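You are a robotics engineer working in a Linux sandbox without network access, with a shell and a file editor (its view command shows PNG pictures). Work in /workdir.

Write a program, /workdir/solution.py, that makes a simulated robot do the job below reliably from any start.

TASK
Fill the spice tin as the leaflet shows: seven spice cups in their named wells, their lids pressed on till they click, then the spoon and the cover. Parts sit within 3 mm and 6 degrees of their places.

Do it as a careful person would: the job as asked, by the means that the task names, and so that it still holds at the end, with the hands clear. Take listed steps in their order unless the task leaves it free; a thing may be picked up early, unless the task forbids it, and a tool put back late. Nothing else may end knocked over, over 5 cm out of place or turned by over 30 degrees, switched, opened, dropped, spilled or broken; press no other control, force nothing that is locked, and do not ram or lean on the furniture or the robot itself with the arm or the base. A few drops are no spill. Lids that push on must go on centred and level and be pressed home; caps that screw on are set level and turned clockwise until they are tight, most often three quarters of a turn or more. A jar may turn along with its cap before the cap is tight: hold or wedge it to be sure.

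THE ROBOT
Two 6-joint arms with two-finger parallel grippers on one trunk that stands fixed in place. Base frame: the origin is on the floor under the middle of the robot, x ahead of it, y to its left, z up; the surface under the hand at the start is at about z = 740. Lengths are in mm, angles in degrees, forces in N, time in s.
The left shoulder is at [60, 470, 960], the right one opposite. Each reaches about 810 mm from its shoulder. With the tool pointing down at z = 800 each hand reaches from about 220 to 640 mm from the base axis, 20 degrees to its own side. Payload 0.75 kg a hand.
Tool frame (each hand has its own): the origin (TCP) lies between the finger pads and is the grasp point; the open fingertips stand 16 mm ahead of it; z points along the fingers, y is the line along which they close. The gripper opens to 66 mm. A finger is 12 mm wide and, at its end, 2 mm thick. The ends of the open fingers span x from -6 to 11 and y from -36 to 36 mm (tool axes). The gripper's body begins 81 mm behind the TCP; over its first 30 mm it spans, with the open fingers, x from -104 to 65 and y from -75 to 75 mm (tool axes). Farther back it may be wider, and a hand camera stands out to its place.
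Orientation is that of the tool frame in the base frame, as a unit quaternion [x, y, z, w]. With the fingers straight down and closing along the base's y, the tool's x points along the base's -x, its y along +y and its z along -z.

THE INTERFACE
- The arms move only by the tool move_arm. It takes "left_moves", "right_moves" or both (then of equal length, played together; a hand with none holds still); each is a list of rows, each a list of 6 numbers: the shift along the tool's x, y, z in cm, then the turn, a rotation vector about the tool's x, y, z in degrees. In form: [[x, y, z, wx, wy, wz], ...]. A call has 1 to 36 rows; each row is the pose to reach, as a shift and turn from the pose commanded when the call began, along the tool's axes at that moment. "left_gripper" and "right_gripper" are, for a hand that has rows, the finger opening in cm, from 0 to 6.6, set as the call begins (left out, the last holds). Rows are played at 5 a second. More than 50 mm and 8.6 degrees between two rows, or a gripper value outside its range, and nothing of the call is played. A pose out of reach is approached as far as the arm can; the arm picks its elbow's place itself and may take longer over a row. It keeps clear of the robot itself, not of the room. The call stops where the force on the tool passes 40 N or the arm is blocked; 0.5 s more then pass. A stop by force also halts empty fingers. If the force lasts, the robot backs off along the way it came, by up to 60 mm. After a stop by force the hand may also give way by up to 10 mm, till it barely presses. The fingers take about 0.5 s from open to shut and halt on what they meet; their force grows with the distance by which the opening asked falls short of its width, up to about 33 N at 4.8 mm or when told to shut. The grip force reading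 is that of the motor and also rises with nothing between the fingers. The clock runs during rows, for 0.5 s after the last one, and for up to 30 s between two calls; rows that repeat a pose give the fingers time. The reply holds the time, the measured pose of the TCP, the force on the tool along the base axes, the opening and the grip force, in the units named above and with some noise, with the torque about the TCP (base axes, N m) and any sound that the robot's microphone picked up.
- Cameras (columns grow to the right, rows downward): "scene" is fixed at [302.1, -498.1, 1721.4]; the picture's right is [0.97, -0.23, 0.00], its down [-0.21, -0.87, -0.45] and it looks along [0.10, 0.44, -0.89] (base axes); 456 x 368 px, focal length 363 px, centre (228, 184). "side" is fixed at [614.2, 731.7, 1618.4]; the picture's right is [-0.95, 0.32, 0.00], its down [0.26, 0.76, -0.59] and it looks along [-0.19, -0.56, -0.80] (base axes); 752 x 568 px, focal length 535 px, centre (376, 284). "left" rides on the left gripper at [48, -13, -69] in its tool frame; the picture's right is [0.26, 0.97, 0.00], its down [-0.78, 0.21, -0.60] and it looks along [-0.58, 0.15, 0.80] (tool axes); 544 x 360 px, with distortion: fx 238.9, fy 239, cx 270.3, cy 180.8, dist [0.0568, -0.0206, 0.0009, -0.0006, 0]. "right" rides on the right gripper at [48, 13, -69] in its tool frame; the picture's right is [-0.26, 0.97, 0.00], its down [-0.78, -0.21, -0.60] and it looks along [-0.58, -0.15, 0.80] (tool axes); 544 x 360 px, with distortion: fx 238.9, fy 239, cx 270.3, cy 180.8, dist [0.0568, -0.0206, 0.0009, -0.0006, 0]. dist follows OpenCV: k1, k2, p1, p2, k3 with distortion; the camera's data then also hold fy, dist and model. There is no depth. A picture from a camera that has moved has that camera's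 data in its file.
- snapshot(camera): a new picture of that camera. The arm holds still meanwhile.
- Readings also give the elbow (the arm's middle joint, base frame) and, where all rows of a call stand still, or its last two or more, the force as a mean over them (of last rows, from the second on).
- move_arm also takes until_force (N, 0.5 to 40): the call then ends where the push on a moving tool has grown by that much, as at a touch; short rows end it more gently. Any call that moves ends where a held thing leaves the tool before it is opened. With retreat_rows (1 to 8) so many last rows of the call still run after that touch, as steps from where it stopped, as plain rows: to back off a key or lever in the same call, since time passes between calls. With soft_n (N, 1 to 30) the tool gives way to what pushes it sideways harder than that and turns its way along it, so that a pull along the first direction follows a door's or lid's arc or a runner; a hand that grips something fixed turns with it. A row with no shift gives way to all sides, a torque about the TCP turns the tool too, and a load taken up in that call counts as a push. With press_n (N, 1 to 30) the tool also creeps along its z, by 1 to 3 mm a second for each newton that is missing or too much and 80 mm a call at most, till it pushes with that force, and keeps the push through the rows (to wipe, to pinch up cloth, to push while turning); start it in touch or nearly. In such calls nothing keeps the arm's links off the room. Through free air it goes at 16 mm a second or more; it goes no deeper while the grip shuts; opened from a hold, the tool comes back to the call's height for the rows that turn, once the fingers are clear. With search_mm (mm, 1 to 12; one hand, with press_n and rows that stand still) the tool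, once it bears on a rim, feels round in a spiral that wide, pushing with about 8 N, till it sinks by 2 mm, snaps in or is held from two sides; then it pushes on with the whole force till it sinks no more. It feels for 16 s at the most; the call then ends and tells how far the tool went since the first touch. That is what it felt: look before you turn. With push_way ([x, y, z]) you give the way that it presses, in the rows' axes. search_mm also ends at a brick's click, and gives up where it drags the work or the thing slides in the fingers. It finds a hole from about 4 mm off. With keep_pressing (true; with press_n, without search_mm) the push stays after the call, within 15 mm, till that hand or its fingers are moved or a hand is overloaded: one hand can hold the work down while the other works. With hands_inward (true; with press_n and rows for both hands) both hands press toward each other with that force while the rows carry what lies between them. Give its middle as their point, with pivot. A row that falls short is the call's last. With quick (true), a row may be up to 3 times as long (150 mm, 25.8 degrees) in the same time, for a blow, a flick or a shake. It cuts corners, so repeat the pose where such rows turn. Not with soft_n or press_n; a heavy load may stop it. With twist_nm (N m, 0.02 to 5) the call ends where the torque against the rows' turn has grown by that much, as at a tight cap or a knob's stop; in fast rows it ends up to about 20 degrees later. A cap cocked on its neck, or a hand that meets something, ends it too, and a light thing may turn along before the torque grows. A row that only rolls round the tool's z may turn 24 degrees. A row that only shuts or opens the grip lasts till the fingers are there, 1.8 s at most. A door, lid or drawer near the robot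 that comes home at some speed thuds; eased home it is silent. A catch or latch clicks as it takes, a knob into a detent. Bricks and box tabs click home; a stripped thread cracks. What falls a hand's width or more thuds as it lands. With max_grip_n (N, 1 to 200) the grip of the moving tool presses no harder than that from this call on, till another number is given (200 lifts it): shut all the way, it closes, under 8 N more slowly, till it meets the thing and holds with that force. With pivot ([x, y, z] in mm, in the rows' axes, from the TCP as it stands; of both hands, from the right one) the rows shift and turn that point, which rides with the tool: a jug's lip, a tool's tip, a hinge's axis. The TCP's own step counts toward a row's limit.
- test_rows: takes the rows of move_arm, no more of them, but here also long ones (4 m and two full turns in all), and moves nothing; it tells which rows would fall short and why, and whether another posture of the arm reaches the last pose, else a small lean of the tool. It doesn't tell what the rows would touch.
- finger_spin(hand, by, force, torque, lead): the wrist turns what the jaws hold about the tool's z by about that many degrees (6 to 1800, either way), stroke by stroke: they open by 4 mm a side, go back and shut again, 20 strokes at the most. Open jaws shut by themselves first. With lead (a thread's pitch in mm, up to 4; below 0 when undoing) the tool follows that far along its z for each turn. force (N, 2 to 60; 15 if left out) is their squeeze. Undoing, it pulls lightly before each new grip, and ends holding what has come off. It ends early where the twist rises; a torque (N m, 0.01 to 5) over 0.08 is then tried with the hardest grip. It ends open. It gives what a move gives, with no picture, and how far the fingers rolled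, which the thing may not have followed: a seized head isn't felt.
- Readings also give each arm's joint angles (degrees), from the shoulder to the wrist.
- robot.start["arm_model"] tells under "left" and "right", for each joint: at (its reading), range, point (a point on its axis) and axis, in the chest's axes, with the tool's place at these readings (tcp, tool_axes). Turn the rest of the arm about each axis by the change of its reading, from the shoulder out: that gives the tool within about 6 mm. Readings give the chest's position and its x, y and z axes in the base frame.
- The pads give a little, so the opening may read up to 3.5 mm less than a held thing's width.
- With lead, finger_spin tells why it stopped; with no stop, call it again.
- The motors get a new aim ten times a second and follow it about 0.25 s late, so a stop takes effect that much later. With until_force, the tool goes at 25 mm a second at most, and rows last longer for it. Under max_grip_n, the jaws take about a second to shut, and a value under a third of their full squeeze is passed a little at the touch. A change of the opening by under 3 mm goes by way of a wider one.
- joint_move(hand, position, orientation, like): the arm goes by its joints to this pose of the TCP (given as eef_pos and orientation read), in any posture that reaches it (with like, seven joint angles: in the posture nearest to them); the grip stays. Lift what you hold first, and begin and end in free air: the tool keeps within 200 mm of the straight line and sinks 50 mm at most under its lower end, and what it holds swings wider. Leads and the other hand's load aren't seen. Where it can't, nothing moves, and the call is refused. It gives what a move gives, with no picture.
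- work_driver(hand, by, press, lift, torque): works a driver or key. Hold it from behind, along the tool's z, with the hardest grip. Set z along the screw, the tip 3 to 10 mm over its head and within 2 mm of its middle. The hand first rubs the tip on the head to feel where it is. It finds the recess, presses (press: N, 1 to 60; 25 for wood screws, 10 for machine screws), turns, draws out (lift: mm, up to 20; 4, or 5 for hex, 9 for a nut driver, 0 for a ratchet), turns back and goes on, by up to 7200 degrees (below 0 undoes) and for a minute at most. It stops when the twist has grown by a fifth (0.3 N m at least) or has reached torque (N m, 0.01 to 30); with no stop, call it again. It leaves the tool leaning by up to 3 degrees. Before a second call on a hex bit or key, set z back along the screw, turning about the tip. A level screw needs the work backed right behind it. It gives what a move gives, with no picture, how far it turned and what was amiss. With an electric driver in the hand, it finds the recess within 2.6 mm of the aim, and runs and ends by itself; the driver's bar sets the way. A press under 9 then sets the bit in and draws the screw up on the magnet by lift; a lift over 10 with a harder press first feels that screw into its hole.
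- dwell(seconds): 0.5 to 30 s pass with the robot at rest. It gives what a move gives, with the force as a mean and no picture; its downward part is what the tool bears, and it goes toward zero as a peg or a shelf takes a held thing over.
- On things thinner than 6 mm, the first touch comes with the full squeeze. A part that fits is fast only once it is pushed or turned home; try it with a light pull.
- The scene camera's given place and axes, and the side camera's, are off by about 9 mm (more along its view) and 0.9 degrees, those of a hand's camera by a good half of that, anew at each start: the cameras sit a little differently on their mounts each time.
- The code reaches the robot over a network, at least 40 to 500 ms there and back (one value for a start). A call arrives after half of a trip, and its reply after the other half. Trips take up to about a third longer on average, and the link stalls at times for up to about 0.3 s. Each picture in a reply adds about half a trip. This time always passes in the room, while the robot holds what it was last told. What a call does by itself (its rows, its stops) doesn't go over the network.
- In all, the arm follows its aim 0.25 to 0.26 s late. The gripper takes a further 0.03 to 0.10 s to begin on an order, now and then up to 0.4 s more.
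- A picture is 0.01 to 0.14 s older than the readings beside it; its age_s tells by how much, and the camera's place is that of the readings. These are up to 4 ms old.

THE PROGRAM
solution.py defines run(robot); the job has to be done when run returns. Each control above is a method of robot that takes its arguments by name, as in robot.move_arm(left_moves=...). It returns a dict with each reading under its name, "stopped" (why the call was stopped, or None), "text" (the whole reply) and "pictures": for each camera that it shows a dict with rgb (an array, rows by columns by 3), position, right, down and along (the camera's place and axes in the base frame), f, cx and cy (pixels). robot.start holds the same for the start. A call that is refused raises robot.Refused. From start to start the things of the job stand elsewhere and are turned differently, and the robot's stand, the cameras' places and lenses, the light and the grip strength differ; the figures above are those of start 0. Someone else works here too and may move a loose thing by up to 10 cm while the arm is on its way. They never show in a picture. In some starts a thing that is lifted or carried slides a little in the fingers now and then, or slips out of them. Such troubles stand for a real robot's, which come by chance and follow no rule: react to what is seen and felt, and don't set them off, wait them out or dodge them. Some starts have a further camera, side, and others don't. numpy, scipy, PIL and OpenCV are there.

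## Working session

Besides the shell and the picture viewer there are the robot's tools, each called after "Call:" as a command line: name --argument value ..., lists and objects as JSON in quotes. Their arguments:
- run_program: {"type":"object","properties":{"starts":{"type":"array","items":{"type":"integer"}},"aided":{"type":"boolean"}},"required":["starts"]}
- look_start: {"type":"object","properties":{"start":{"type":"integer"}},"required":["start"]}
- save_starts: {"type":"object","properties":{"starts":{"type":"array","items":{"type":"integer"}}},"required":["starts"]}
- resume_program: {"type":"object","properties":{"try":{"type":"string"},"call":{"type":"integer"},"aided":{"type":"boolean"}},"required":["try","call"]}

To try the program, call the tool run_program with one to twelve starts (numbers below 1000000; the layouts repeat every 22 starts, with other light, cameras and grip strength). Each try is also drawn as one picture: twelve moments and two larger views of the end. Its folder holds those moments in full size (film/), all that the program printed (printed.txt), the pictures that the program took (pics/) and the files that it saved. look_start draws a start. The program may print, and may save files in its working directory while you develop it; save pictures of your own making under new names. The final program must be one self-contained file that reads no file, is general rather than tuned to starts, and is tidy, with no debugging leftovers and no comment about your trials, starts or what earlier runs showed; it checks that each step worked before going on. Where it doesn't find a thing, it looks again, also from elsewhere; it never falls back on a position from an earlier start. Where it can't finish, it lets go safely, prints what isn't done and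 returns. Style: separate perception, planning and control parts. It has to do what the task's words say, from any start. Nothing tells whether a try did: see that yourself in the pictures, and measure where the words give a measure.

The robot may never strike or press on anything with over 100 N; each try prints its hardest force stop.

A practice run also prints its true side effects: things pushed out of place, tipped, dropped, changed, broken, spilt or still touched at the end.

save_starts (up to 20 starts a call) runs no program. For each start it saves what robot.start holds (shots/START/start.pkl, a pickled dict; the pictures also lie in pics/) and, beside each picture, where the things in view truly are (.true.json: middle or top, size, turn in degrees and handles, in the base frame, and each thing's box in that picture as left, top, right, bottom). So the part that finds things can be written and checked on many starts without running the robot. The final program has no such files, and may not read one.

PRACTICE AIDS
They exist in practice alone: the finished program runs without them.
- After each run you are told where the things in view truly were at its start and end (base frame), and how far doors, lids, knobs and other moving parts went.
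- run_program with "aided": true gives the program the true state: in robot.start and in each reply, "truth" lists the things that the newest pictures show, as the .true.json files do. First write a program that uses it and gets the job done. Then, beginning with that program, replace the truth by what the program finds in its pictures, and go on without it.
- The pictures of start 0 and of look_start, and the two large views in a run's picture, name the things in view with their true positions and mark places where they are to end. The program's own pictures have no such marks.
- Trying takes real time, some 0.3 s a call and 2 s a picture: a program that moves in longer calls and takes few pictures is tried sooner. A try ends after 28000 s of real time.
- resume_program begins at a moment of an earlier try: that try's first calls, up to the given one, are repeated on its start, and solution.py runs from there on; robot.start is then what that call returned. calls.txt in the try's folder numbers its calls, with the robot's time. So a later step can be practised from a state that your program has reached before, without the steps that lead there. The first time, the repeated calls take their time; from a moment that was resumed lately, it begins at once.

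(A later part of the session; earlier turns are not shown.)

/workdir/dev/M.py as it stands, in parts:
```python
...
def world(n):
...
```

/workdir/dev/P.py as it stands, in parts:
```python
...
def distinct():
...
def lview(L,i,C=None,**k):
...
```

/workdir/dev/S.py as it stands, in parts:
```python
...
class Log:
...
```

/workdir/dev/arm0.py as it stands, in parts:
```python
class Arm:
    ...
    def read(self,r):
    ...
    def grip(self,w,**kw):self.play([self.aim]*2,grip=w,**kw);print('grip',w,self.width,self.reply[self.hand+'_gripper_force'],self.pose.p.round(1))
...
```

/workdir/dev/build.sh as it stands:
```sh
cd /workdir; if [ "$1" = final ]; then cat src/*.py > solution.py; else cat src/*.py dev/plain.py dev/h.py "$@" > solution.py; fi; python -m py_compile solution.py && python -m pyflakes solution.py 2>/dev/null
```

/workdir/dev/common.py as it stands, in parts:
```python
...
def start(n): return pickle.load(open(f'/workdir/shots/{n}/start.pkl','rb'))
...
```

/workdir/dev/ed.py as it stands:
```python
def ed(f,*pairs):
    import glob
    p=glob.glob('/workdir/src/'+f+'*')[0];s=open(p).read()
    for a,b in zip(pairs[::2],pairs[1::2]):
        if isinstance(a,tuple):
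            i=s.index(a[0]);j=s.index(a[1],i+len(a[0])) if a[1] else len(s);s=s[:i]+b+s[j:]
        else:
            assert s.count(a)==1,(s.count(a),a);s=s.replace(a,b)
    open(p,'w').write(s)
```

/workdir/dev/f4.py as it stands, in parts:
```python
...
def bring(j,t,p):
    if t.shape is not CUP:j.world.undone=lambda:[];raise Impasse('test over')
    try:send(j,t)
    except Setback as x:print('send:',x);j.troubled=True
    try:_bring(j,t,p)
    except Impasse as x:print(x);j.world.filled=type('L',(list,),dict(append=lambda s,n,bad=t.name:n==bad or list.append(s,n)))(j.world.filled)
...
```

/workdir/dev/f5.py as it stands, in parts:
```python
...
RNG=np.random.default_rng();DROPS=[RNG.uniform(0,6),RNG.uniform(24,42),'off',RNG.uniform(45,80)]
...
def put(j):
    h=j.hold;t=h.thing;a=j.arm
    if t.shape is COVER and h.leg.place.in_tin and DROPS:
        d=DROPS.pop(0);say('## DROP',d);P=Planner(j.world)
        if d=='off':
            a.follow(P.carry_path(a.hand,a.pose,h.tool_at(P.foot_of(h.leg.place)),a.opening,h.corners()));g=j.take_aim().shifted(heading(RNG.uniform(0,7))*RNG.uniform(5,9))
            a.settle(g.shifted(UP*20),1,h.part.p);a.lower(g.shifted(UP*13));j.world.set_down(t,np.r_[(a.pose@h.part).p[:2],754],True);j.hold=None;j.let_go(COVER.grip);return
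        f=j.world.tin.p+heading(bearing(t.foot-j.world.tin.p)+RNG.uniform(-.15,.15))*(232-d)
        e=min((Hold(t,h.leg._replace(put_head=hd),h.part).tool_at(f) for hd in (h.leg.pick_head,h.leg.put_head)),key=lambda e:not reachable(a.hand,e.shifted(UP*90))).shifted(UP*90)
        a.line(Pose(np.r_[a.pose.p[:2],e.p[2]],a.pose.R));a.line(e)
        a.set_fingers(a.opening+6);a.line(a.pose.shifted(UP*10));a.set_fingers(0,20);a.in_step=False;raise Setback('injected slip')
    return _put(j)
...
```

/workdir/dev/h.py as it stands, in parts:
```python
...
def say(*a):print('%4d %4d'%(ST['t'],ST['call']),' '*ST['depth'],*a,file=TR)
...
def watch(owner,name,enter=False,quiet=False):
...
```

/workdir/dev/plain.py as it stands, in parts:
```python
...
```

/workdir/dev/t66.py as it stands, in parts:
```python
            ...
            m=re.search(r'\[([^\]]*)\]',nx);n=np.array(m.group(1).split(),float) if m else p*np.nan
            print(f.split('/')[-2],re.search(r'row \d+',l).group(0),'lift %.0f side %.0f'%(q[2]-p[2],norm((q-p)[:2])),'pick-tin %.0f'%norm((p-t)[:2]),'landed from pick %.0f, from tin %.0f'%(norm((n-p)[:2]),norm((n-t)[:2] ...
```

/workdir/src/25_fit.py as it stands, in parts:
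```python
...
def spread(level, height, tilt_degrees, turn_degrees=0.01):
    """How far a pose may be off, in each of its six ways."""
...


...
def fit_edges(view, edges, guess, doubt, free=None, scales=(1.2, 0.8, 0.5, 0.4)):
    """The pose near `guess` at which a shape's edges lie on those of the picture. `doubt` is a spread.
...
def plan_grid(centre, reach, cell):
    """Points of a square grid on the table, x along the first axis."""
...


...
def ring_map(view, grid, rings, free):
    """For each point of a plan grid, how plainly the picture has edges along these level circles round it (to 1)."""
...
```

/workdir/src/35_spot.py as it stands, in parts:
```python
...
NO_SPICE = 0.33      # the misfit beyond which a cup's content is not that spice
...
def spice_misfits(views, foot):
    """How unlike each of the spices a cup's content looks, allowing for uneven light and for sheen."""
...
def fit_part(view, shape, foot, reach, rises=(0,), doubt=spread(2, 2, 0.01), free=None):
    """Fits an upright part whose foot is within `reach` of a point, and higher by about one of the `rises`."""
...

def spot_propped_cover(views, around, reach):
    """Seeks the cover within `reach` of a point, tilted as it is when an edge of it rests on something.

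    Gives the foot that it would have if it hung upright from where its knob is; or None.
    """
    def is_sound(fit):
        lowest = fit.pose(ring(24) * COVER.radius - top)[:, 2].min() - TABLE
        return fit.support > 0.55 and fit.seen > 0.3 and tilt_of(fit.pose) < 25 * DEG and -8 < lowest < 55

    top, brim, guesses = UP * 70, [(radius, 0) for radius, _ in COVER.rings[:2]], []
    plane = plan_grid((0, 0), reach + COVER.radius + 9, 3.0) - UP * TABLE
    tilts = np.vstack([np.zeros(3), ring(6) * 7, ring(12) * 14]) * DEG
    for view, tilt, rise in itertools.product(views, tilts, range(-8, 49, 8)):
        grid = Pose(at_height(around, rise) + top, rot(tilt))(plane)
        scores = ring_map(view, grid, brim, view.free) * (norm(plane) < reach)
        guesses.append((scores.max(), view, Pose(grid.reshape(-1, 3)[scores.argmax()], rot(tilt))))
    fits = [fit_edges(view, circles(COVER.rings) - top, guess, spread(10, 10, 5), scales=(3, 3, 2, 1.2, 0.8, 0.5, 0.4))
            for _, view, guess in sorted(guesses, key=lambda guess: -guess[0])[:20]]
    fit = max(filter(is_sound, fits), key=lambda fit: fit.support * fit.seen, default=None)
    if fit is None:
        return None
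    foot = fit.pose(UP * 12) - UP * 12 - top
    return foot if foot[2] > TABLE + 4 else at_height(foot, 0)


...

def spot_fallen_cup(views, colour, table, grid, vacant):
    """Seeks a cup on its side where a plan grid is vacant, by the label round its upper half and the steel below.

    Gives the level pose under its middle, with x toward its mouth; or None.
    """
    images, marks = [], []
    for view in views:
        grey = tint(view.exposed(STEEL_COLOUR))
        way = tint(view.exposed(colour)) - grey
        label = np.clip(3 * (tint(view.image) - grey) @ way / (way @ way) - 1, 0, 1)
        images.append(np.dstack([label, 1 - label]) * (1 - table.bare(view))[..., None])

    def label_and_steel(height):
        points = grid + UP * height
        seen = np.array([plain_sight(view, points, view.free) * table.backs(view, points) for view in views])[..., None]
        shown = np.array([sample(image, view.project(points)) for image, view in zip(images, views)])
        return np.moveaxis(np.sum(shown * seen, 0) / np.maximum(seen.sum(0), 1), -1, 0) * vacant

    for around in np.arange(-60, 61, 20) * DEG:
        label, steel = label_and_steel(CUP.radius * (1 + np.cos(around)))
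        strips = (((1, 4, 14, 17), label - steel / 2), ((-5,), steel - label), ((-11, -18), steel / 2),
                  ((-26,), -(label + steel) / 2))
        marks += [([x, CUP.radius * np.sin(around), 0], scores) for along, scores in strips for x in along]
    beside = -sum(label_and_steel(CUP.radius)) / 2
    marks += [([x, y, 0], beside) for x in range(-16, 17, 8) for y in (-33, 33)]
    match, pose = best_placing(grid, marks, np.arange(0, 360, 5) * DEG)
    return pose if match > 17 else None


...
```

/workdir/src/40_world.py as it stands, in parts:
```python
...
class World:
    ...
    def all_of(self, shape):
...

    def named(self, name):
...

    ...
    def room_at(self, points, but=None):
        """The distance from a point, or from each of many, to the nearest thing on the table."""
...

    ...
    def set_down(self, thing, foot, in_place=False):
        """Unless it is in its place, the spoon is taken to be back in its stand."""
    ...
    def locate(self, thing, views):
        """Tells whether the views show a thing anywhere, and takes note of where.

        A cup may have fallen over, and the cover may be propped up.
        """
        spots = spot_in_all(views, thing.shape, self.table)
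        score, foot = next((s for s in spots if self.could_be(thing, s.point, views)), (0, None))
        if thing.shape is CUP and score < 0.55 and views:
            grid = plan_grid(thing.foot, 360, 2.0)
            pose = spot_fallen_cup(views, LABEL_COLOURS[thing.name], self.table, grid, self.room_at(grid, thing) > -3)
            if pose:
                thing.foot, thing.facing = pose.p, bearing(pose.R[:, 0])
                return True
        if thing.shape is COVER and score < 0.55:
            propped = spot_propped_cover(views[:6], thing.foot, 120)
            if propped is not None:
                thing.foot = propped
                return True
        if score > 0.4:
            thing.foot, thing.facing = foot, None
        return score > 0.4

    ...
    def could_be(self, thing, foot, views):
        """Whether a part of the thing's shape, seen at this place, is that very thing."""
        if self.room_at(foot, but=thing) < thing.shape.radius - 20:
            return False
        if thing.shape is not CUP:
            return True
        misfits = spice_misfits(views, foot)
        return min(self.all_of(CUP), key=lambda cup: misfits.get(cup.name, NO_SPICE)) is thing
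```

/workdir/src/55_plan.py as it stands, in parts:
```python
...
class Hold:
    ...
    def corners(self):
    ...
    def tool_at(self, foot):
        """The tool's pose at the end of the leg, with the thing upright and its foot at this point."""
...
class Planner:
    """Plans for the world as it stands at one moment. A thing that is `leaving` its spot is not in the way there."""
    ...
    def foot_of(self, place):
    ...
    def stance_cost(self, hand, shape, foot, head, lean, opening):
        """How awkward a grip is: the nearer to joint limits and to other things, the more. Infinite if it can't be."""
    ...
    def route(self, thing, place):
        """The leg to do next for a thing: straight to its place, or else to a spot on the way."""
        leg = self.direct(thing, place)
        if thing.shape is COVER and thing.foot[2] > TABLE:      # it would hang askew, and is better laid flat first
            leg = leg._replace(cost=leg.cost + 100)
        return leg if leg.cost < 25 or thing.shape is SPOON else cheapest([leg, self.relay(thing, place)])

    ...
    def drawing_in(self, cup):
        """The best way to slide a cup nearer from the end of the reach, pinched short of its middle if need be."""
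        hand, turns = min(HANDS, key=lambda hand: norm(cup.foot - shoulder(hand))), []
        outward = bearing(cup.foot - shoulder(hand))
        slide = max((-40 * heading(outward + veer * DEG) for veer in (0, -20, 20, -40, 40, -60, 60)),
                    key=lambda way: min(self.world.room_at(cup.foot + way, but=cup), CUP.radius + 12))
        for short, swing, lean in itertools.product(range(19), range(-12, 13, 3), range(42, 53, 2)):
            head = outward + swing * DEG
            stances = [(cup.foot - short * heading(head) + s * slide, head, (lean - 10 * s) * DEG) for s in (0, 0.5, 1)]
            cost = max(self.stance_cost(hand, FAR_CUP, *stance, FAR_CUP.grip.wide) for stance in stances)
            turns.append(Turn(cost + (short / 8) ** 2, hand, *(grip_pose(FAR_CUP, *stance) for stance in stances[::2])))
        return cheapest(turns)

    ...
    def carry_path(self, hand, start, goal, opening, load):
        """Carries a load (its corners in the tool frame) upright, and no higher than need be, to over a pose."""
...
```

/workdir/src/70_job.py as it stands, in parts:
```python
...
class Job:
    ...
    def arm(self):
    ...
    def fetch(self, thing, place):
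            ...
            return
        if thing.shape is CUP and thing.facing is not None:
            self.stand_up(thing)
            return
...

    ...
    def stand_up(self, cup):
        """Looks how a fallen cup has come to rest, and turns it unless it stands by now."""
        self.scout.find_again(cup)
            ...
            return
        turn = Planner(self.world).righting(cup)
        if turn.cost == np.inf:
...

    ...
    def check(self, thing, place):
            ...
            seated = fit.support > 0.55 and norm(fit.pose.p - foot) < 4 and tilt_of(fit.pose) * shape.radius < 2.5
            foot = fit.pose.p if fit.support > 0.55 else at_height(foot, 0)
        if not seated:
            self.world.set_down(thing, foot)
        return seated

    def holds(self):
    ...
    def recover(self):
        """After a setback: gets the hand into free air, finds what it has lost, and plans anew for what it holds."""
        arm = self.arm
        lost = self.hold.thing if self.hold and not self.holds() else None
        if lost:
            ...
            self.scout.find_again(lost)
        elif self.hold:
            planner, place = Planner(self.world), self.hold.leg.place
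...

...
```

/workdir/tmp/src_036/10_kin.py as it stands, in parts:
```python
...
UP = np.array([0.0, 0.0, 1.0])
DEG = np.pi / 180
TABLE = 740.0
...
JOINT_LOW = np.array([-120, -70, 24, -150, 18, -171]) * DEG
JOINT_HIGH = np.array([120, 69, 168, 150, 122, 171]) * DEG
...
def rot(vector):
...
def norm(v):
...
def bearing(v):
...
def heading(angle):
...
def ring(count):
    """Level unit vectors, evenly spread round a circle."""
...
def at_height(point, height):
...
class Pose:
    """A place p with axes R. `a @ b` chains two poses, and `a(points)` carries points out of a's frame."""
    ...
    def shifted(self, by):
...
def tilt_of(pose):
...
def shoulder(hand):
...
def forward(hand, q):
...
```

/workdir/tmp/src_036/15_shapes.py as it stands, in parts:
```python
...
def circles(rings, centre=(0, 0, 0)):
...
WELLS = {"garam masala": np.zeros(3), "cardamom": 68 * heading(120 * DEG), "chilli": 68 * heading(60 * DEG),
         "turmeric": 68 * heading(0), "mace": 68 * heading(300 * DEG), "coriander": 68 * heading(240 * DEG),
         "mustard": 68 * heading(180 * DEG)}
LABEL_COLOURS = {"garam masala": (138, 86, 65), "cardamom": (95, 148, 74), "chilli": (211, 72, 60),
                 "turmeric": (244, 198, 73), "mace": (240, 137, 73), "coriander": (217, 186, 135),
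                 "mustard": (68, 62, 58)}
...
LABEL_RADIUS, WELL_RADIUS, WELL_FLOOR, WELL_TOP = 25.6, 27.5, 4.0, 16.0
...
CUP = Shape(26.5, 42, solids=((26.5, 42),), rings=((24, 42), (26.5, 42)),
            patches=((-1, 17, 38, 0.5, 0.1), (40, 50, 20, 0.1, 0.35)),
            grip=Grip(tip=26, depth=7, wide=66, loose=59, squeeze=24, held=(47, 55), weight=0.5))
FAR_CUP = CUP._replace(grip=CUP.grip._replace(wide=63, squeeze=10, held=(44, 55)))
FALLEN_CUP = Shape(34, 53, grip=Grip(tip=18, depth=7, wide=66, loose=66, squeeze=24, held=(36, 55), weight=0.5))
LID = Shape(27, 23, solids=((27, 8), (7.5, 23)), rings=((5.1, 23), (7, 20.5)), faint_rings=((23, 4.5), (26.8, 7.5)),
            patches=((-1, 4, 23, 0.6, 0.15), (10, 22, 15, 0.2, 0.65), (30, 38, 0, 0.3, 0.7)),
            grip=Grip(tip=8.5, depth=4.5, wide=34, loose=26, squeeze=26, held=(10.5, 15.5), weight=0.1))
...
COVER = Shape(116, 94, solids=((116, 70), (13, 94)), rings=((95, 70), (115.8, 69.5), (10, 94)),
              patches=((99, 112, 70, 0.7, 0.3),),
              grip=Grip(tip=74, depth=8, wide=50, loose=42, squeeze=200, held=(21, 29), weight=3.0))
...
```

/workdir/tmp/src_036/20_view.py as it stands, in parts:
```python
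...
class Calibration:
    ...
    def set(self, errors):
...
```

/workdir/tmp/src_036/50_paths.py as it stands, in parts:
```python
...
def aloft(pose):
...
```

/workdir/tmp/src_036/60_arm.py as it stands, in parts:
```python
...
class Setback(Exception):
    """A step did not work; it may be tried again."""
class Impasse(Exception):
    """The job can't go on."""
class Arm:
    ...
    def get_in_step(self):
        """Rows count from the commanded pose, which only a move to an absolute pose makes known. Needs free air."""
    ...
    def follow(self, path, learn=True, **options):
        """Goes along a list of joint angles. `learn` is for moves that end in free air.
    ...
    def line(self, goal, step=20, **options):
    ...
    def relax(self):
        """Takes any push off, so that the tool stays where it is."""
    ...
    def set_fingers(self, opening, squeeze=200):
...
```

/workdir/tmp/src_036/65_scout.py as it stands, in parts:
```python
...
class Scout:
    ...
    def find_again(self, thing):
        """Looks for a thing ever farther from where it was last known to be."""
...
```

```bash
cd /workdir/dev && python - <<'E'
from P import *
m=start(0)['arm_model']['left'];print([j['range'] for j in m['joints']] if 'joints' in m else m)
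E
cd ..; for n in runs/035_start*; do echo $n; grep -h -A14 "  draw c" $n/trace.txt | grep "draw c\|lower\|set_fingers 0\|\*\*" | cut -c10-120 | awk '/draw c/{d=$0;next} /lower/{printf "%s | %s %s",d,$(NF-11),$(NF-10);next} /set_fingers/{print " w",$NF;next} {print "   SLIP"}' | cut -c1-130; done | head -50
```

```text
{'at': [50.61, 10.14, 0.0, 76.43, -0.05, 94.66, 50.34], 'range': [[-175.0, 175.0], [-104.0, 70.0], [0.0, 0.0], [2.0, 178.0], [-175.0, 175.0], [-105.0, 126.0], [-175.0, 175.0]], 'point': [[60.0, 470.0, -48.0], [60.0, 470.0, 0.0], [60.0, 470.0, 0.0], [130.7, 383.9, 284.8], [257.4, 229.6, 296.8], [320.7, 152.4, 302.8], [319.4, 154.2, 198.1]], 'axis': [[0.0, 0.0, -1.0], [0.7729, 0.6345, 0.0], [0.0, 0.0, 0.0], [0.7729, 0.6345, 0.0], [-0.6334, 0.7715, -0.0599], [0.7729, 0.6346, 0.0008], [0.013, -0.017, 0.9998]], 'slides': [False, False, False, False, False, False, False], 'tcp': [318.2, 155.8, 103.1], 'tool_axes': [[-0.9999, 0.0038, 0.0122], [0.004, 0.9998, 0.017], [-0.0122, 0.017, -0.9998]]}
runs/035_start0
    draw c11 r752 short12 [   1.7   68.5   43.7  -36.9   20.8 -135.1] | 778.2] -> w 51.3
    draw c13 r758 short16 [  -7.2   68.5   43.8  -30.1   18.8 -143.8] | 778.2] -> w 50.1
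    draw c14 r760 short18 [  -3.1   68.5   43.7  -30.2   18.8 -143.8] | 778.2] -> w 49.9
runs/035_start1
    draw c11 r752 short12 [ -1.7  68.5  43.7  36.9  20.8 135.1] | 778.2] -> w 51.8
    draw c13 r758 short16 [  -3.2   68.5   43.8  -30.1   18.8 -143.8] | 778.2] -> w 48.5
    draw c7 r740 short4 [  1.6  68.   42.4  21.6  23.7 152.3] | 778.9] -> w 52.5
runs/035_start15
    draw c11 r752 short12 [  0.3  68.5  43.7  36.9  20.8 135.1] | 778.2] -> w 51.9
    draw c13 r758 short16 [  12.8   68.5   43.8  -30.1   18.8 -143.8] | -> -0.17   SLIP
    draw c7 r740 short4 [ -2.3  67.9  42.7  21.7  23.5 152.2] | 778.9] -> w 52.1
    draw c14 r760 short18 [ -2.9  68.5  43.7  30.2  18.8 143.8] | 778.2] -> w 47.9
    draw c7 r742 short4 [ -2.2  68.6  41.1  21.   24.3 152.9] | 778.9] -> w 52.6
runs/035_start18
    draw c13 r758 short16 [  -5.2   68.5   43.8  -30.1   18.8 -143.8] | 778.2] -> w 49.9
    draw c7 r742 short4 [ -6.5  68.5  41.3  21.2  24.2 152.8] | -> 1.05 w 52.6
    draw c6 r703 short4 [ -7.1  60.2  55.3  24.   25.4 146.8] | 779.9] -> w 52.6
    draw c6 r703 short4 [ -7.1  60.2  55.3  24.   25.4 146.8] | ] -> w 2.0
    draw c7 r741 short4 [  -5.7   68.3   41.7  -21.3   24.  -152.6] | 778.9] -> w 52.3
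    draw c7 r740 short4 [  -1.4   67.9   42.7  -21.7   23.5 -152.2] | 778.9] -> w 51.9
    draw c7 r741 short4 [  2.1  68.2  42.1  21.5  23.8 152.5] | 778.9] -> w 52.3
runs/035_start2
    draw c11 r752 short12 [  -2.3   68.5   43.7  -36.9   20.8 -135.1] | 778.2] -> w 51.6
    draw c13 r758 short16 [   0.8   68.5   43.8  -30.1   18.8 -143.8] | 778.2] -> w 49.6
```

```bash
cd /workdir/dev && cat > t72.py <<'E'
from M import *
import S
w=world(17);t=w.named('cardamom');P=Planner(w,t)
for tip,j1,j4 in ((26,69,18),(30,69,18),(32,69,18),(30,69,12),(32,69,12),(30,69.7,18),(32,69.7,12)):
    S.JOINT_HIGH[1]=j1*DEG;S.JOINT_LOW[4]=j4*DEG;sh=FAR_CUP._replace(grip=FAR_CUP.grip._replace(tip=tip));P.known={}
    print(tip,j1,j4,max((r+18,l,s) for r in range(738,765) for l in range(46,60) for s in (0,3,6,9,12,15) if P.stance_cost('left',sh,at_height(shoulder('left')+r*heading(0),0),s*DEG,l*DEG,63)<np.inf))
E
python t72.py
```

```text
26 69 18 (762, 51, 6)
30 69 18 (764, 53, 9)
32 69 18 (765, 53, 9)
30 69 12 (768, 56, 6)
32 69 12 (769, 59, 9)
30 69.7 18 (766, 55, 12)
32 69.7 12 (772, 57, 6)
```

```bash
cd /workdir/dev && cp -r ../src ../tmp/src_039 && python - <<'E'
from ed import ed
ed('35',('def spot_propped_cover(','def spot_fallen_cup'),'''def spot_propped(views, shape, around, reach):
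    """Seeks a cup or the cover by its brim within `reach` of a point, raised and tilted by what it may rest on.

    Gives the feet that those found would have if they hung upright from where they are gripped, the surest first.
    """
    def is_sound(fit):
        lowest = fit.pose(ring(24) * shape.radius - top)[:, 2].min() - TABLE
        return fit.support > 0.55 and fit.seen > 0.3 and tilt_of(fit.pose) < 3.5 * step and -8 < lowest < 55

    top, brim, guesses = UP * shape.rings[0][1], [(radius, 0) for radius, _ in shape.rings[:2]], []
    cell, step = (3.0, 7 * DEG) if shape is COVER else (1.1, 12 * DEG)
    plane = plan_grid((0, 0), reach + shape.radius + 9, cell) - UP * TABLE
    for view, tilt, rise in itertools.product(views, np.vstack([0 * UP, ring(6), ring(12) * 2]), range(-8, 57, 8)):
        grid = Pose(at_height(around, rise) + top, rot(tilt * step))(plane)
        scores = ring_map(view, grid, brim, view.free) * (norm(plane) < reach)
        peaks = (scores > 0.15) & (scores == maximum_filter(scores, 20))
        guesses += [(score, view, Pose(point, rot(tilt * step))) for score, point in zip(scores[peaks], grid[peaks])]
    fits = [fit_edges(view, circles(shape.rings) - top, guess, spread(10, 10, 8), scales=(cell, cell, 1.2, 0.8, 0.5, 0.4))
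            for _, view, guess in sorted(guesses, key=lambda guess: -guess[0])[:300]]
    middle = UP * (shape.grip.tip + shape.grip.depth)
    feet = [fit.pose(middle - top) - middle for fit in sorted(filter(is_sound, fits), key=lambda f: -f.support * f.seen)]
    return [foot if foot[2] > TABLE + 4 else at_height(foot, 0) for foot in feet]


def pinpoint(view, shape, foot, within):
    """Just where a part stands, if that is near a point; or None."""
    fit = fit_part(view, shape._replace(rings=shape.rings + shape.faint_rings), foot, 40, doubt=spread(3, 1, 0.01))
    feet = [np.r_[fit.pose.p[:2], foot[2]]] if fit.support > 0.3 else []
    if fit.support < 0.7 and (shape is COVER or foot[2] > TABLE):
        feet = spot_propped([view], shape, foot, 30)[:1] + feet
    return next((found for found in feet if norm(found - foot) < within), None)


''')
ed('40',('''        if thing.shape is CUP and score < 0.55 and views:''','        if score > 0.4:'),'''        if thing.shape in (CUP, COVER) and score < 0.55:
            for propped in spot_propped(views[:6], thing.shape, thing.foot, 120):
                if self.looks_like(thing, propped, views):
                    thing.foot, thing.facing = propped, None
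                    return True
        if thing.shape is CUP and score < 0.55 and views:
            grid = plan_grid(thing.foot, 360, 2.0)
            pose = spot_fallen_cup(views, LABEL_COLOURS[thing.name], self.table, grid, self.room_at(grid, thing) > -3)
            if pose:
                thing.foot, thing.facing = pose.p, bearing(pose.R[:, 0])
                return True
''','A cup may have fallen over, and the cover may be propped up.','A cup or the cover may have landed on something, and a cup on its side.',
('''        if self.room_at(foot, but=thing) < thing.shape.radius - 20:''',None),'''        return self.room_at(foot, but=thing) > thing.shape.radius - 20 and self.looks_like(thing, foot, views)

    def looks_like(self, thing, foot, views):
        if thing.shape is not CUP:
            return True
        misfits, rivals = spice_misfits(views, foot), [cup.name for cup in self.all_of(CUP)]
        is_seated = any(norm(foot - self.tin(WELLS[name] + UP * WELL_FLOOR)) < 15 for name in self.filled)
        return not is_seated and min(rivals, key=lambda name: misfits.get(name, NO_SPICE)) == thing.name
''')
ed('55','''        if thing.shape is COVER and thing.foot[2] > TABLE:      # it would hang askew, and is better laid flat first''','''        if thing.foot[2] > TABLE:      # it may hang askew in the fingers, and is better set down level first''',
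'range(42, 53, 2)','range(42, 55)')
ed('15','_replace(wide=63,','_replace(tip=30, wide=63,')
ed('70',('''            foot = fit.pose.p if fit.support > 0.55 else''','        return seated'),'''        if not seated:
            self.world.set_down(thing, at_height(foot, 0))
            self.scout.find_again(thing)
''',('''        """Looks how a fallen cup has come to rest''','        turn = Planner(self.world).righting'),'''        """Turns a fallen cup, once another look has shown it lying at the same place."""
        last = cup.foot
        self.scout.find_again(cup)
        if cup.facing is None or norm(cup.foot - last) > 20:
            return
''',('''        arm = self.arm
        lost =''','        elif self.hold:'),'''        arm, planner = self.arm, Planner(self.world)
        lost = self.hold if self.hold and not self.holds() else None
        if lost:
            place = lost.leg.place
            may_be_in = place.in_tin and norm((arm.pose.p - planner.foot_of(place))[:2]) < 25
            self.world.set_down(lost.thing, at_height(arm.pose.p, 0), may_be_in and lost.thing.shape is not LID)
            self.hold, arm.load = None, 0
        arm.relax()
        if not self.hold:
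            arm.set_fingers(min(arm.opening + 10, 66))
        arm.line(aloft(arm.pose), step=12, learn=False)
        arm.get_in_step()
        if lost:
            arm.set_fingers(66)
            if not lost.thing.in_place:
                self.scout.find_again(lost.thing)
''')
ed('70','''        arm, planner = self.arm, Planner(self.world)
        lost =''','''        arm = self.arm
        lost =''','planner.foot_of(place))[:2]) < 25','self.world.tin(place.foot))[:2]) < 25')
E
cat > f6.py <<'E'
# drops every cup over the tin (or over another cup) on its first carry; uses the truth if the program cannot go on
DROPPED=set();RNG=np.random.default_rng()
_sp=spot_propped
def spot_propped(*a):
    r=_sp(*a);say('spot_propped',len(r),*r[:1]);return r
watch(Job,'stand_up',True)
_put=Job.put
def put(j):
    h=j.hold;t=h.thing;a=j.arm;w=j.world
    if t.name not in DROPPED and h.leg.place.in_tin:
        DROPPED.add(t.name);P=Planner(w);path=P.carry_path(a.hand,a.pose,h.tool_at(P.foot_of(h.leg.place)),a.opening,h.corners())
        F=[(forward(a.hand,q)@h.part).p for q in path];K=[k for k,f in enumerate(F) if norm((f-w.tin.p)[:2])<135];k=RNG.choice(K+K[-1:])
        a.follow(path[:k+1]);say('## DROP',F[k]-P.foot_of(h.leg.place),'from tin %.0f'%norm((F[k]-w.tin.p)[:2]))
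        a.follow((path[k+1:]+[path[-1]])[:2],opening=60);a.set_fingers(60);p=a.pose;a.line(p.shifted(UP*35));a.set_fingers(0,20);a.in_step=False;raise Setback('injected slip')
    return _put(j)
Job.put=put
_bring=Job.bring
def bring(j,t,p):
    if t.shape is not CUP:j.world.undone=lambda:[];raise Impasse('test over')
    try:_bring(j,t,p)
    except Impasse as x:
        print(x);j.world.filled=type('L',(list,),dict(append=lambda s,n,bad=t.name:n==bad or list.append(s,n)))(j.world.filled)
        if j.hold:j.world.undone=lambda:[];raise
Job.bring=bring
_persist=Job.persist
def persist(j,s,n):return _persist(j,s,min(n,14))
Job.persist=persist
_print=print
def print(*a,**k):
    if 'injected' not in str(a[0]):_print(*a,**k)
E
cd ..; sh dev/build.sh dev/f6.py; cd dev; python - <<'E'
from P import *
import re
L=Log('039_start19');V=[lview(L,i) for i in (37,38,39)];t=time.time();F=spot_propped(V,CUP,np.array([470,-2,740.]),120);print(len(F),F[:3],time.time()-t)
S=[]
for r in distinct():
    if r>='018':S+=[(float(x),r[4:]) for x in re.findall(r'CUP \[[^\]]*\] 8 -> fit\(.* s([\d.]+)/',open('/workdir/runs/%s/trace.txt'%r).read())]
print(len(S),sorted(S)[:8])
E
```

```text
140 [array([470.73,  -7.62, 745.45]), array([471.  ,  -7.89, 744.31]), array([471.01,  -7.21, 745.53])] 24.272204637527466
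299 [(0.71, 'start159'), (0.71, 'start159'), (0.75, 'start159'), (0.76, 'start159'), (0.8, 'start159'), (0.84, 'start159'), (0.88, 'start17'), (0.89, 'start139')]
```

Call:
run_program --starts '[1,3,7,8,12,14,19,20]' --aided true

```text
start 1: the program ran to its end; ended at 1027 s after 466 calls; force stops 0; side effects: none; picture: runs/040_start1/film.png
truly, at the start (base frame, mm): spice tin middle [557.0, 55.0, 760.0], turned -97.0 degrees; garam masala cup middle [373.0, 478.0, 761.0], turned -61.0 degrees; turmeric cup middle [670.0, 425.0, 761.0], turned -24.0 degrees; chilli cup middle [365.0, 173.0, 761.0], turned -69.0 degrees; cardamom cup middle [525.0, 531.0, 761.0], turned -149.0 degrees; mustard cup middle [464.0, 345.0, 761.0], turned 127.0 degrees; coriander cup middle [417.0, 259.0, 761.0], turned 108.0 degrees; mace cup middle [464.0, 441.0, 761.0], turned -119.0 degrees; spice spoon middle [437.0, -117.0, 774.0], turned -95.0 degrees; tin cover middle [603.0, -228.0, 787.0], turned -90.0 degrees; cup lid middle [336.0, 346.0, 751.0], turned -112.0 degrees; cup lid middle [360.0, 44.0, 751.0], turned -13.0 degrees; cup lid middle [353.0, -57.0, 751.0], turned -41.0 degrees; cup lid middle [438.0, -231.0, 751.0], turned -169.0 degrees; cup lid middle [481.0, -411.0, 751.0], turned 117.0 degrees; cup lid middle [358.0, -290.0, 751.0], turned 2.0 degrees
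truly, at the end (base frame, mm): spice tin middle [553.0, 55.0, 760.0], turned -96.0 degrees; garam masala cup middle [553.0, 55.0, 765.0], turned -38.0 degrees; turmeric cup middle [546.0, -12.0, 765.0], turned -147.0 degrees; chilli cup middle [608.0, 15.0, 765.0], turned -51.0 degrees; cardamom cup middle [498.0, 94.0, 765.0], turned -124.0 degrees; mustard cup middle [561.0, 124.0, 765.0], turned 122.0 degrees; coriander cup middle [464.0, 220.0, 766.0], turned -149.0 degrees; mace cup middle [492.0, 28.0, 765.0], turned -86.0 degrees; spice spoon middle [437.0, -117.0, 774.0], turned -95.0 degrees; tin cover middle [603.0, -228.0, 787.0], turned -90.0 degrees; cup lid middle [336.0, 346.0, 751.0], turned -112.0 degrees; cup lid middle [360.0, 44.0, 751.0], turned -13.0 degrees; cup lid middle [353.0, -57.0, 751.0], turned -41.0 degrees; cup lid middle [438.0, -231.0, 751.0], turned -169.0 degrees; cup lid middle [481.0, -411.0, 751.0], turned 117.0 degrees; cup lid middle [358.0, -290.0, 751.0], turned 2.0 degrees
Giving up: test over.
The tin is filled and covered.

start 3: the program ran to its end; ended at 679 s after 341 calls; force stops 0; side effects: none; picture: runs/040_start3/film.png
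truly, at the start (base frame, mm): spice tin middle [432.0, 56.0, 760.0], turned -96.0 degrees; garam masala cup middle [411.0, 367.0, 761.0], turned 149.0 degrees; turmeric cup middle [525.0, 517.0, 761.0], turned -149.0 degrees; chilli cup middle [285.0, 265.0, 761.0], turned 150.0 degrees; cardamom cup middle [239.0, 384.0, 761.0], turned 103.0 degrees; mustard cup middle [323.0, 394.0, 761.0], turned 22.0 degrees; coriander cup middle [517.0, 402.0, 761.0], turned -82.0 degrees; mace cup middle [403.0, 501.0, 761.0], turned 156.0 degrees; spice spoon middle [335.0, -152.0, 774.0], turned -90.0 degrees; tin cover middle [485.0, -269.0, 787.0], turned -93.0 degrees; cup lid middle [249.0, 141.0, 751.0], turned -30.0 degrees; cup lid middle [251.0, 49.0, 751.0], turned -68.0 degrees; cup lid middle [242.0, -51.0, 751.0], turned -86.0 degrees; cup lid middle [263.0, -146.0, 751.0], turned -88.0 degrees; cup lid middle [259.0, -268.0, 751.0], turned 157.0 degrees; cup lid middle [246.0, -423.0, 751.0], turned 5.0 degrees
truly, at the end (base frame, mm): spice tin middle [434.0, 53.0, 760.0], turned -96.0 degrees; garam masala cup middle [434.0, 54.0, 765.0], turned 178.0 degrees; turmeric cup middle [426.0, -14.0, 765.0], turned 122.0 degrees; chilli cup middle [490.0, 13.0, 765.0], turned -149.0 degrees; cardamom cup middle [496.0, 79.0, 765.0], turned 154.0 degrees; mustard cup middle [442.0, 120.0, 765.0], turned 92.0 degrees; coriander cup middle [379.0, 94.0, 765.0], turned -105.0 degrees; mace cup middle [371.0, 26.0, 765.0], turned 62.0 degrees; spice spoon middle [335.0, -152.0, 774.0], turned -90.0 degrees; tin cover middle [485.0, -269.0, 787.0], turned -93.0 degrees; cup lid middle [249.0, 141.0, 751.0], turned -30.0 degrees; cup lid middle [251.0, 49.0,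 751.0], turned -68.0 degrees; cup lid middle [242.0, -51.0, 751.0], turned -86.0 degrees; cup lid middle [263.0, -146.0, 751.0], turned -88.0 degrees; cup lid middle [259.0, -268.0, 751.0], turned 157.0 degrees; cup lid middle [246.0, -423.0, 751.0], turned 5.0 degrees
Giving up: test over.
The tin is filled and covered.

start 7: the program ran to its end; ended at 637 s after 347 calls; force stops 0; side effects: none; picture: runs/040_start7/film.png
truly, at the start (base frame, mm): spice tin middle [438.0, 40.0, 760.0], turned -90.0 degrees; garam masala cup middle [271.0, 349.0, 761.0], turned 134.0 degrees; turmeric cup middle [608.0, 425.0, 761.0], turned 95.0 degrees; chilli cup middle [234.0, 200.0, 761.0], turned -130.0 degrees; cardamom cup middle [418.0, 367.0, 761.0], turned -107.0 degrees; mustard cup middle [679.0, 322.0, 761.0], turned 26.0 degrees; coriander cup middle [546.0, 222.0, 761.0], turned -130.0 degrees; mace cup middle [471.0, 475.0, 761.0], turned -128.0 degrees; spice spoon middle [360.0, -118.0, 774.0], turned -85.0 degrees; tin cover middle [450.0, -260.0, 787.0], turned -90.0 degrees; cup lid middle [324.0, 226.0, 751.0], turned 170.0 degrees; cup lid middle [241.0, 61.0, 751.0], turned -77.0 degrees; cup lid middle [242.0, -58.0, 751.0], turned 41.0 degrees; cup lid middle [260.0, -140.0, 751.0], turned -90.0 degrees; cup lid middle [276.0, -276.0, 751.0], turned -92.0 degrees; cup lid middle [476.0, -460.0, 751.0], turned -119.0 degrees
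truly, at the end (base frame, mm): spice tin middle [438.0, 40.0, 760.0], turned -90.0 degrees; garam masala cup middle [438.0, 107.0, 765.0], turned -76.0 degrees; turmeric cup middle [439.0, -27.0, 765.0], turned 36.0 degrees; chilli cup middle [497.0, 6.0, 765.0], turned -77.0 degrees; cardamom cup middle [497.0, 74.0, 765.0], turned -109.0 degrees; mustard cup middle [588.0, 123.0, 766.0], turned 125.0 degrees; coriander cup middle [379.0, 73.0, 765.0], turned -151.0 degrees; mace cup middle [379.0, 6.0, 765.0], turned -155.0 degrees; spice spoon middle [360.0, -118.0, 774.0], turned -85.0 degrees; tin cover middle [450.0, -260.0, 787.0], turned -90.0 degrees; cup lid middle [324.0, 226.0, 751.0], turned 170.0 degrees; cup lid middle [241.0, 61.0, 751.0], turned -77.0 degrees; cup lid middle [242.0, -58.0, 751.0], turned 41.0 degrees; cup lid middle [260.0, -140.0, 751.0], turned -90.0 degrees; cup lid middle [276.0, -276.0, 751.0], turned -92.0 degrees; cup lid middle [476.0, -460.0, 751.0], turned -119.0 degrees
Giving up: test over.
The tin is filled and covered.

start 8: the program ran to its end; ended at 1554 s after 701 calls; force stops 1, the hardest at 44 N; side effects: dabba black was pushed out of place; picture: runs/040_start8/film.png
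truly, at the start (base frame, mm): spice tin middle [579.0, 106.0, 760.0], turned -92.0 degrees; garam masala cup middle [687.0, 379.0, 761.0], turned -156.0 degrees; turmeric cup middle [436.0, 328.0, 761.0], turned -107.0 degrees; chilli cup middle [641.0, 292.0, 761.0], turned -11.0 degrees; cardamom cup middle [588.0, 609.0, 761.0], turned 115.0 degrees; mustard cup middle [374.0, 518.0, 761.0], turned 34.0 degrees; coriander cup middle [325.0, 322.0, 761.0], turned -53.0 degrees; mace cup middle [482.0, 435.0, 761.0], turned -138.0 degrees; spice spoon middle [438.0, -79.0, 774.0], turned -74.0 degrees; tin cover middle [571.0, -323.0, 787.0], turned -68.0 degrees; cup lid middle [327.0, 217.0, 751.0], turned -79.0 degrees; cup lid middle [353.0, 99.0, 751.0], turned -51.0 degrees; cup lid middle [348.0, -35.0, 751.0], turned -79.0 degrees; cup lid middle [543.0, -68.0, 751.0], turned -56.0 degrees; cup lid middle [339.0, -245.0, 751.0], turned -72.0 degrees; cup lid middle [358.0, -341.0, 751.0], turned 158.0 degrees
truly, at the end (base frame, mm): spice tin middle [574.0, 78.0, 760.0], turned -84.0 degrees; garam masala cup middle [598.0, 353.0, 803.0], turned -82.0 degrees; turmeric cup middle [580.0, 10.0, 765.0], turned -72.0 degrees; chilli cup middle [636.0, 49.0, 775.0], turned 7.0 degrees; cardamom cup middle [630.0, 118.0, 765.0], turned 82.0 degrees; mustard cup middle [567.0, 146.0, 765.0], turned 50.0 degrees; coriander cup middle [600.0, 352.0, 761.0], turned 52.0 degrees; mace cup middle [519.0, 38.0, 765.0], turned -115.0 degrees; spice spoon middle [438.0, -79.0, 774.0], turned -74.0 degrees; tin cover middle [571.0, -323.0, 787.0], turned -68.0 degrees; cup lid middle [327.0, 217.0, 751.0], turned -79.0 degrees; cup lid middle [353.0, 99.0,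 751.0], turned -51.0 degrees; cup lid middle [348.0, -35.0, 751.0], turned -79.0 degrees; cup lid middle [543.0, -68.0, 751.0], turned -56.0 degrees; cup lid middle [339.0, -245.0, 751.0], turned -72.0 degrees; cup lid middle [358.0, -341.0, 751.0], turned 158.0 degrees
Setback: the garam masala cup is not where it was.
the cardamom cup is not to be found
the chilli cup is not to be found
Setback: the coriander cup did not arrive over its place.
Setback: the coriander cup does not go in.
Setback: the coriander cup did not arrive over its place.
Setback: the move stopped: stopped in row 2 (left hand): the force on the tool passed its limit at 44 N (the readings are from after the stop); the commanded pose is now the measured one.
the coriander cup won't go to its place
Giving up: test over.
The tin is filled and covered.

start 12: the program ran to its end; ended at 1524 s after 931 calls; force stops 0; side effects: none; picture: runs/040_start12/film.png
truly, at the start (base frame, mm): spice tin middle [501.0, 100.0, 760.0], turned -87.0 degrees; garam masala cup middle [461.0, 375.0, 761.0], turned 134.0 degrees; turmeric cup middle [651.0, 378.0, 761.0], turned -8.0 degrees; chilli cup middle [380.0, 366.0, 761.0], turned -3.0 degrees; cardamom cup middle [553.0, 516.0, 761.0], turned -50.0 degrees; mustard cup middle [296.0, 532.0, 761.0], turned 46.0 degrees; coriander cup middle [590.0, 286.0, 761.0], turned -71.0 degrees; mace cup middle [327.0, 210.0, 761.0], turned 35.0 degrees; spice spoon middle [389.0, -86.0, 774.0], turned -86.0 degrees; tin cover middle [547.0, -192.0, 787.0], turned 178.0 degrees; cup lid middle [281.0, 361.0, 751.0], turned 169.0 degrees; cup lid middle [313.0, 60.0, 751.0], turned -74.0 degrees; cup lid middle [297.0, -84.0, 751.0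], turned -130.0 degrees; cup lid middle [307.0, -384.0, 751.0], turned 139.0 degrees; cup lid middle [360.0, -193.0, 751.0], turned 177.0 degrees; cup lid middle [319.0, -277.0, 751.0], turned 98.0 degrees
truly, at the end (base frame, mm): spice tin middle [518.0, 87.0, 760.0], turned -91.0 degrees; garam masala cup middle [518.0, 86.0, 765.0], turned 175.0 degrees; turmeric cup middle [676.0, 220.0, 761.0], turned -136.0 degrees; chilli cup middle [520.0, 154.0, 765.0], turned -77.0 degrees; cardamom cup middle [578.0, 120.0, 774.0], turned -45.0 degrees; mustard cup middle [538.0, 486.0, 761.0], turned 72.0 degrees; coriander cup middle [460.0, 122.0, 765.0], turned -70.0 degrees; mace cup middle [457.0, 54.0, 765.0], turned 50.0 degrees; spice spoon middle [389.0, -86.0, 774.0], turned -86.0 degrees; tin cover middle [547.0, -192.0, 787.0], turned 178.0 degrees; cup lid middle [281.0, 361.0, 751.0], turned 169.0 degrees; cup lid middle [313.0, 60.0, 751.0], turned -74.0 degrees; cup lid middle [297.0, -84.0, 751.0], turned -130.0 degrees; cup lid middle [307.0, -384.0, 751.0], turned 139.0 degrees; cup lid middle [360.0, -193.0, 751.0], turned 177.0 degrees; cup lid middle [319.0, -277.0, 751.0], turned 98.0 degrees
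the cardamom cup is not to be found
Setback: the fingers got no proper hold.
Setback: the fingers got no proper hold.
Setback: the fingers got no proper hold.
Setback: the fingers got no proper hold.
Setback: the fingers got no proper hold.
Setback: the fingers got no proper hold.
Setback: the fingers got no proper hold.
Setback: the fingers got no proper hold.
Setback: the fingers got no proper hold.
Setback: the fingers got no proper hold.
Setback: the fingers got no proper hold.
Setback: the fingers got no proper hold.
the chilli cup won't go to its place
Setback: the fingers got no proper hold.
Setback: the fingers got no proper hold.
Setback: the fingers got no proper hold.
Setback: the fingers got no proper hold.
Setback: the fingers got no proper hold.
Setback: the fingers got no proper hold.
Setback: the fingers got no proper hold.
Setback: the fingers got no proper hold.
Setback: the fingers got no proper hold.
Setback: the fingers got no proper hold.
Setback: the fingers got no proper hold.
Setback: the turmeric cup is not where it was.
the turmeric cup won't go to its place
Setback: the mustard cup did not arrive over its place.
Setback: the mustard cup did not arrive over its place.
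Setback: the mustard cup does not go in.
the mustard cup won't go to its place
Giving up: test over.
The tin is filled and covered.

start 14: the program ran to its end; ended at 1217 s after 582 calls; force stops 0; side effects: none; picture: runs/040_start14/film.png
truly, at the start (base frame, mm): spice tin middle [543.0, 9.0, 760.0], turned -87.0 degrees; garam masala cup middle [370.0, 115.0, 761.0], turned 84.0 degrees; turmeric cup middle [467.0, 493.0, 761.0], turned -174.0 degrees; chilli cup middle [416.0, 217.0, 761.0], turned 79.0 degrees; cardamom cup middle [456.0, 333.0, 761.0], turned -92.0 degrees; mustard cup middle [351.0, 343.0, 761.0], turned -85.0 degrees; coriander cup middle [578.0, 366.0, 761.0], turned 113.0 degrees; mace cup middle [551.0, 479.0, 761.0], turned 39.0 degrees; spice spoon middle [427.0, -192.0, 774.0], turned -86.0 degrees; tin cover middle [585.0, -317.0, 787.0], turned -90.0 degrees; cup lid middle [335.0, 227.0, 751.0], turned -173.0 degrees; cup lid middle [378.0, 15.0, 751.0], turned -89.0 degrees; cup lid middle [346.0, -91.0, 751.0], turned -70.0 degrees; cup lid middle [347.0, -170.0, 751.0], turned -92.0 degrees; cup lid middle [413.0, -272.0, 751.0], turned 167.0 degrees; cup lid middle [327.0, -456.0, 751.0], turned -144.0 degrees
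truly, at the end (base frame, mm): spice tin middle [554.0, 9.0, 760.0], turned -86.0 degrees; garam masala cup middle [484.0, 145.0, 766.0], turned -126.0 degrees; turmeric cup middle [555.0, 9.0, 773.0], turned -101.0 degrees; chilli cup middle [614.0, -21.0, 765.0], turned 30.0 degrees; cardamom cup middle [558.0, -59.0, 765.0], turned -142.0 degrees; mustard cup middle [411.0, 21.0, 770.0], turned -61.0 degrees; coriander cup middle [492.0, 39.0, 765.0], turned 68.0 degrees; mace cup middle [497.0, -29.0, 765.0], turned 24.0 degrees; spice spoon middle [427.0, -192.0, 774.0], turned -86.0 degrees; tin cover middle [585.0, -317.0, 787.0], turned -90.0 degrees; cup lid middle [335.0, 227.0, 751.0], turned -173.0 degrees; cup lid middle [364.0, 7.0, 751.0], turned -86.0 degrees; cup lid middle [346.0, -91.0, 751.0], turned -70.0 degrees; cup lid middle [347.0, -170.0, 751.0], turned -92.0 degrees; cup lid middle [413.0, -272.0, 751.0], turned 167.0 degrees; cup lid middle [327.0, -456.0, 751.0], turned -144.0 degrees
Setback: the fingers got no proper hold.
Setback: the fingers got no proper hold.
Setback: the fingers got no proper hold.
Setback: the fingers got no proper hold.
Setback: the fingers got no proper hold.
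Setback: the fingers got no proper hold.
Setback: the garam masala cup is not where it was.
Setback: the fingers got no proper hold.
Setback: the fingers got no proper hold.
Setback: the fingers got no proper hold.
Setback: the fingers got no proper hold.
the garam masala cup won't go to its place
Setback: the fingers met something on their way down.
Setback: the fingers met something on their way down.
Setback: the fingers met something on their way down.
the mustard cup won't go to its place
Giving up: the mustard cup won't go to its place.
Setback: the move stopped: stopped in row 10 (left hand): the held thing left the tool; the commanded pose is now the measured one.
The tin is filled and covered.

start 19: the program ran to its end; ended at 1069 s after 455 calls; force stops 0; side effects: none; picture: runs/040_start19/film.png
truly, at the start (base frame, mm): spice tin middle [470.0, -9.0, 760.0], turned -87.0 degrees; garam masala cup middle [595.0, 171.0, 761.0], turned 17.0 degrees; turmeric cup middle [516.0, 415.0, 761.0], turned 31.0 degrees; chilli cup middle [291.0, 300.0, 761.0], turned -68.0 degrees; cardamom cup middle [417.0, 340.0, 761.0], turned 169.0 degrees; mustard cup middle [321.0, 462.0, 761.0], turned -9.0 degrees; coriander cup middle [645.0, 297.0, 761.0], turned 134.0 degrees; mace cup middle [504.0, 182.0, 761.0], turned -28.0 degrees; spice spoon middle [338.0, -170.0, 774.0], turned -90.0 degrees; tin cover middle [480.0, -322.0, 787.0], turned -95.0 degrees; cup lid middle [325.0, 168.0, 751.0], turned -87.0 degrees; cup lid middle [255.0, -195.0, 751.0], turned -53.0 degrees; cup lid middle [262.0, -70.0, 751.0], turned 3.0 degrees; cup lid middle [235.0, -284.0, 751.0], turned 143.0 degrees; cup lid middle [248.0, -459.0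, 751.0], turned -173.0 degrees; cup lid middle [266.0, -374.0, 751.0], turned -88.0 degrees
truly, at the end (base frame, mm): spice tin middle [477.0, -5.0, 760.0], turned -87.0 degrees; garam masala cup middle [414.0, -166.0, 761.0], turned 84.0 degrees; turmeric cup middle [480.0, -74.0, 765.0], turned -62.0 degrees; chilli cup middle [537.0, -37.0, 765.0], turned -90.0 degrees; cardamom cup middle [533.0, 32.0, 765.0], turned 168.0 degrees; mustard cup middle [251.0, 8.0, 767.0], turned -59.0 degrees; coriander cup middle [416.0, 26.0, 765.0], turned 87.0 degrees; mace cup middle [482.0, 153.0, 767.0], turned -1.0 degrees; spice spoon middle [338.0, -170.0, 774.0], turned -90.0 degrees; tin cover middle [480.0, -322.0, 787.0], turned -95.0 degrees; cup lid middle [325.0, 168.0, 751.0], turned -87.0 degrees; cup lid middle [255.0, -195.0, 751.0], turned -53.0 degrees; cup lid middle [262.0, -70.0, 751.0], turned 3.0 degrees; cup lid middle [235.0, -284.0, 751.0], turned 143.0 degrees; cup lid middle [248.0, -459.0, 751.0], turned -173.0 degrees; cup lid middle [266.0, -374.0, 751.0], turned -88.0 degrees
Setback: the move stopped: stopped in row 12 (left hand): the held thing left the tool; the commanded pose is now the measured one.
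Setback: the move stopped: stopped in row 5 (left hand): the held thing left the tool; the commanded pose is now the measured one.
Setback: the mustard cup is not where it was.
the mustard cup won't go to its place
Giving up: the mustard cup won't go to its place.
The tin is filled and covered.

start 20: the program ran to its end; ended at 957 s after 522 calls; force stops 0; side effects: none; picture: runs/040_start20/film.png
truly, at the start (base frame, mm): spice tin middle [486.0, -2.0, 760.0], turned -86.0 degrees; garam masala cup middle [447.0, 262.0, 761.0], turned 93.0 degrees; turmeric cup middle [543.0, 458.0, 761.0], turned -164.0 degrees; chilli cup middle [304.0, 107.0, 761.0], turned 130.0 degrees; cardamom cup middle [642.0, 304.0, 761.0], turned 171.0 degrees; mustard cup middle [472.0, 365.0, 761.0], turned 163.0 degrees; coriander cup middle [557.0, 371.0, 761.0], turned -160.0 degrees; mace cup middle [378.0, 393.0, 761.0], turned 179.0 degrees; spice spoon middle [374.0, -206.0, 774.0], turned -108.0 degrees; tin cover middle [533.0, -277.0, 787.0], turned -92.0 degrees; cup lid middle [303.0, 5.0, 751.0], turned -176.0 degrees; cup lid middle [306.0, 294.0, 751.0], turned -112.0 degrees; cup lid middle [303.0, -97.0, 751.0], turned -7.0 degrees; cup lid middle [295.0, -186.0, 751.0], turned 163.0 degrees; cup lid middle [299.0, -277.0, 751.0], turned -77.0 degrees; cup lid middle [360.0, -374.0, 751.0], turned 159.0 degrees
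truly, at the end (base frame, mm): spice tin middle [488.0, -3.0, 760.0], turned -86.0 degrees; garam masala cup middle [432.0, -40.0, 765.0], turned 98.0 degrees; turmeric cup middle [493.0, -70.0, 765.0], turned -168.0 degrees; chilli cup middle [549.0, -32.0, 765.0], turned 107.0 degrees; cardamom cup middle [544.0, 36.0, 765.0], turned 164.0 degrees; mustard cup middle [519.0, 179.0, 767.0], turned 168.0 degrees; coriander cup middle [349.0, 36.0, 766.0], turned 72.0 degrees; mace cup middle [483.0, 64.0, 765.0], turned 162.0 degrees; spice spoon middle [374.0, -206.0, 774.0], turned -108.0 degrees; tin cover middle [533.0, -277.0, 787.0], turned -92.0 degrees; cup lid middle [303.0, 5.0, 751.0], turned -176.0 degrees; cup lid middle [306.0, 294.0, 751.0], turned -112.0 degrees; cup lid middle [303.0, -97.0, 751.0], turned -7.0 degrees; cup lid middle [295.0, -186.0, 751.0], turned 163.0 degrees; cup lid middle [299.0, -277.0, 751.0], turned -77.0 degrees; cup lid middle [360.0, -374.0, 751.0], turned 159.0 degrees
Setback: the fingers got no proper hold.
Setback: the fingers got no proper hold.
Setback: the mustard cup is not where it was.
the mustard cup won't go to its place
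Giving up: test over.
The tin is filled and covered.
```

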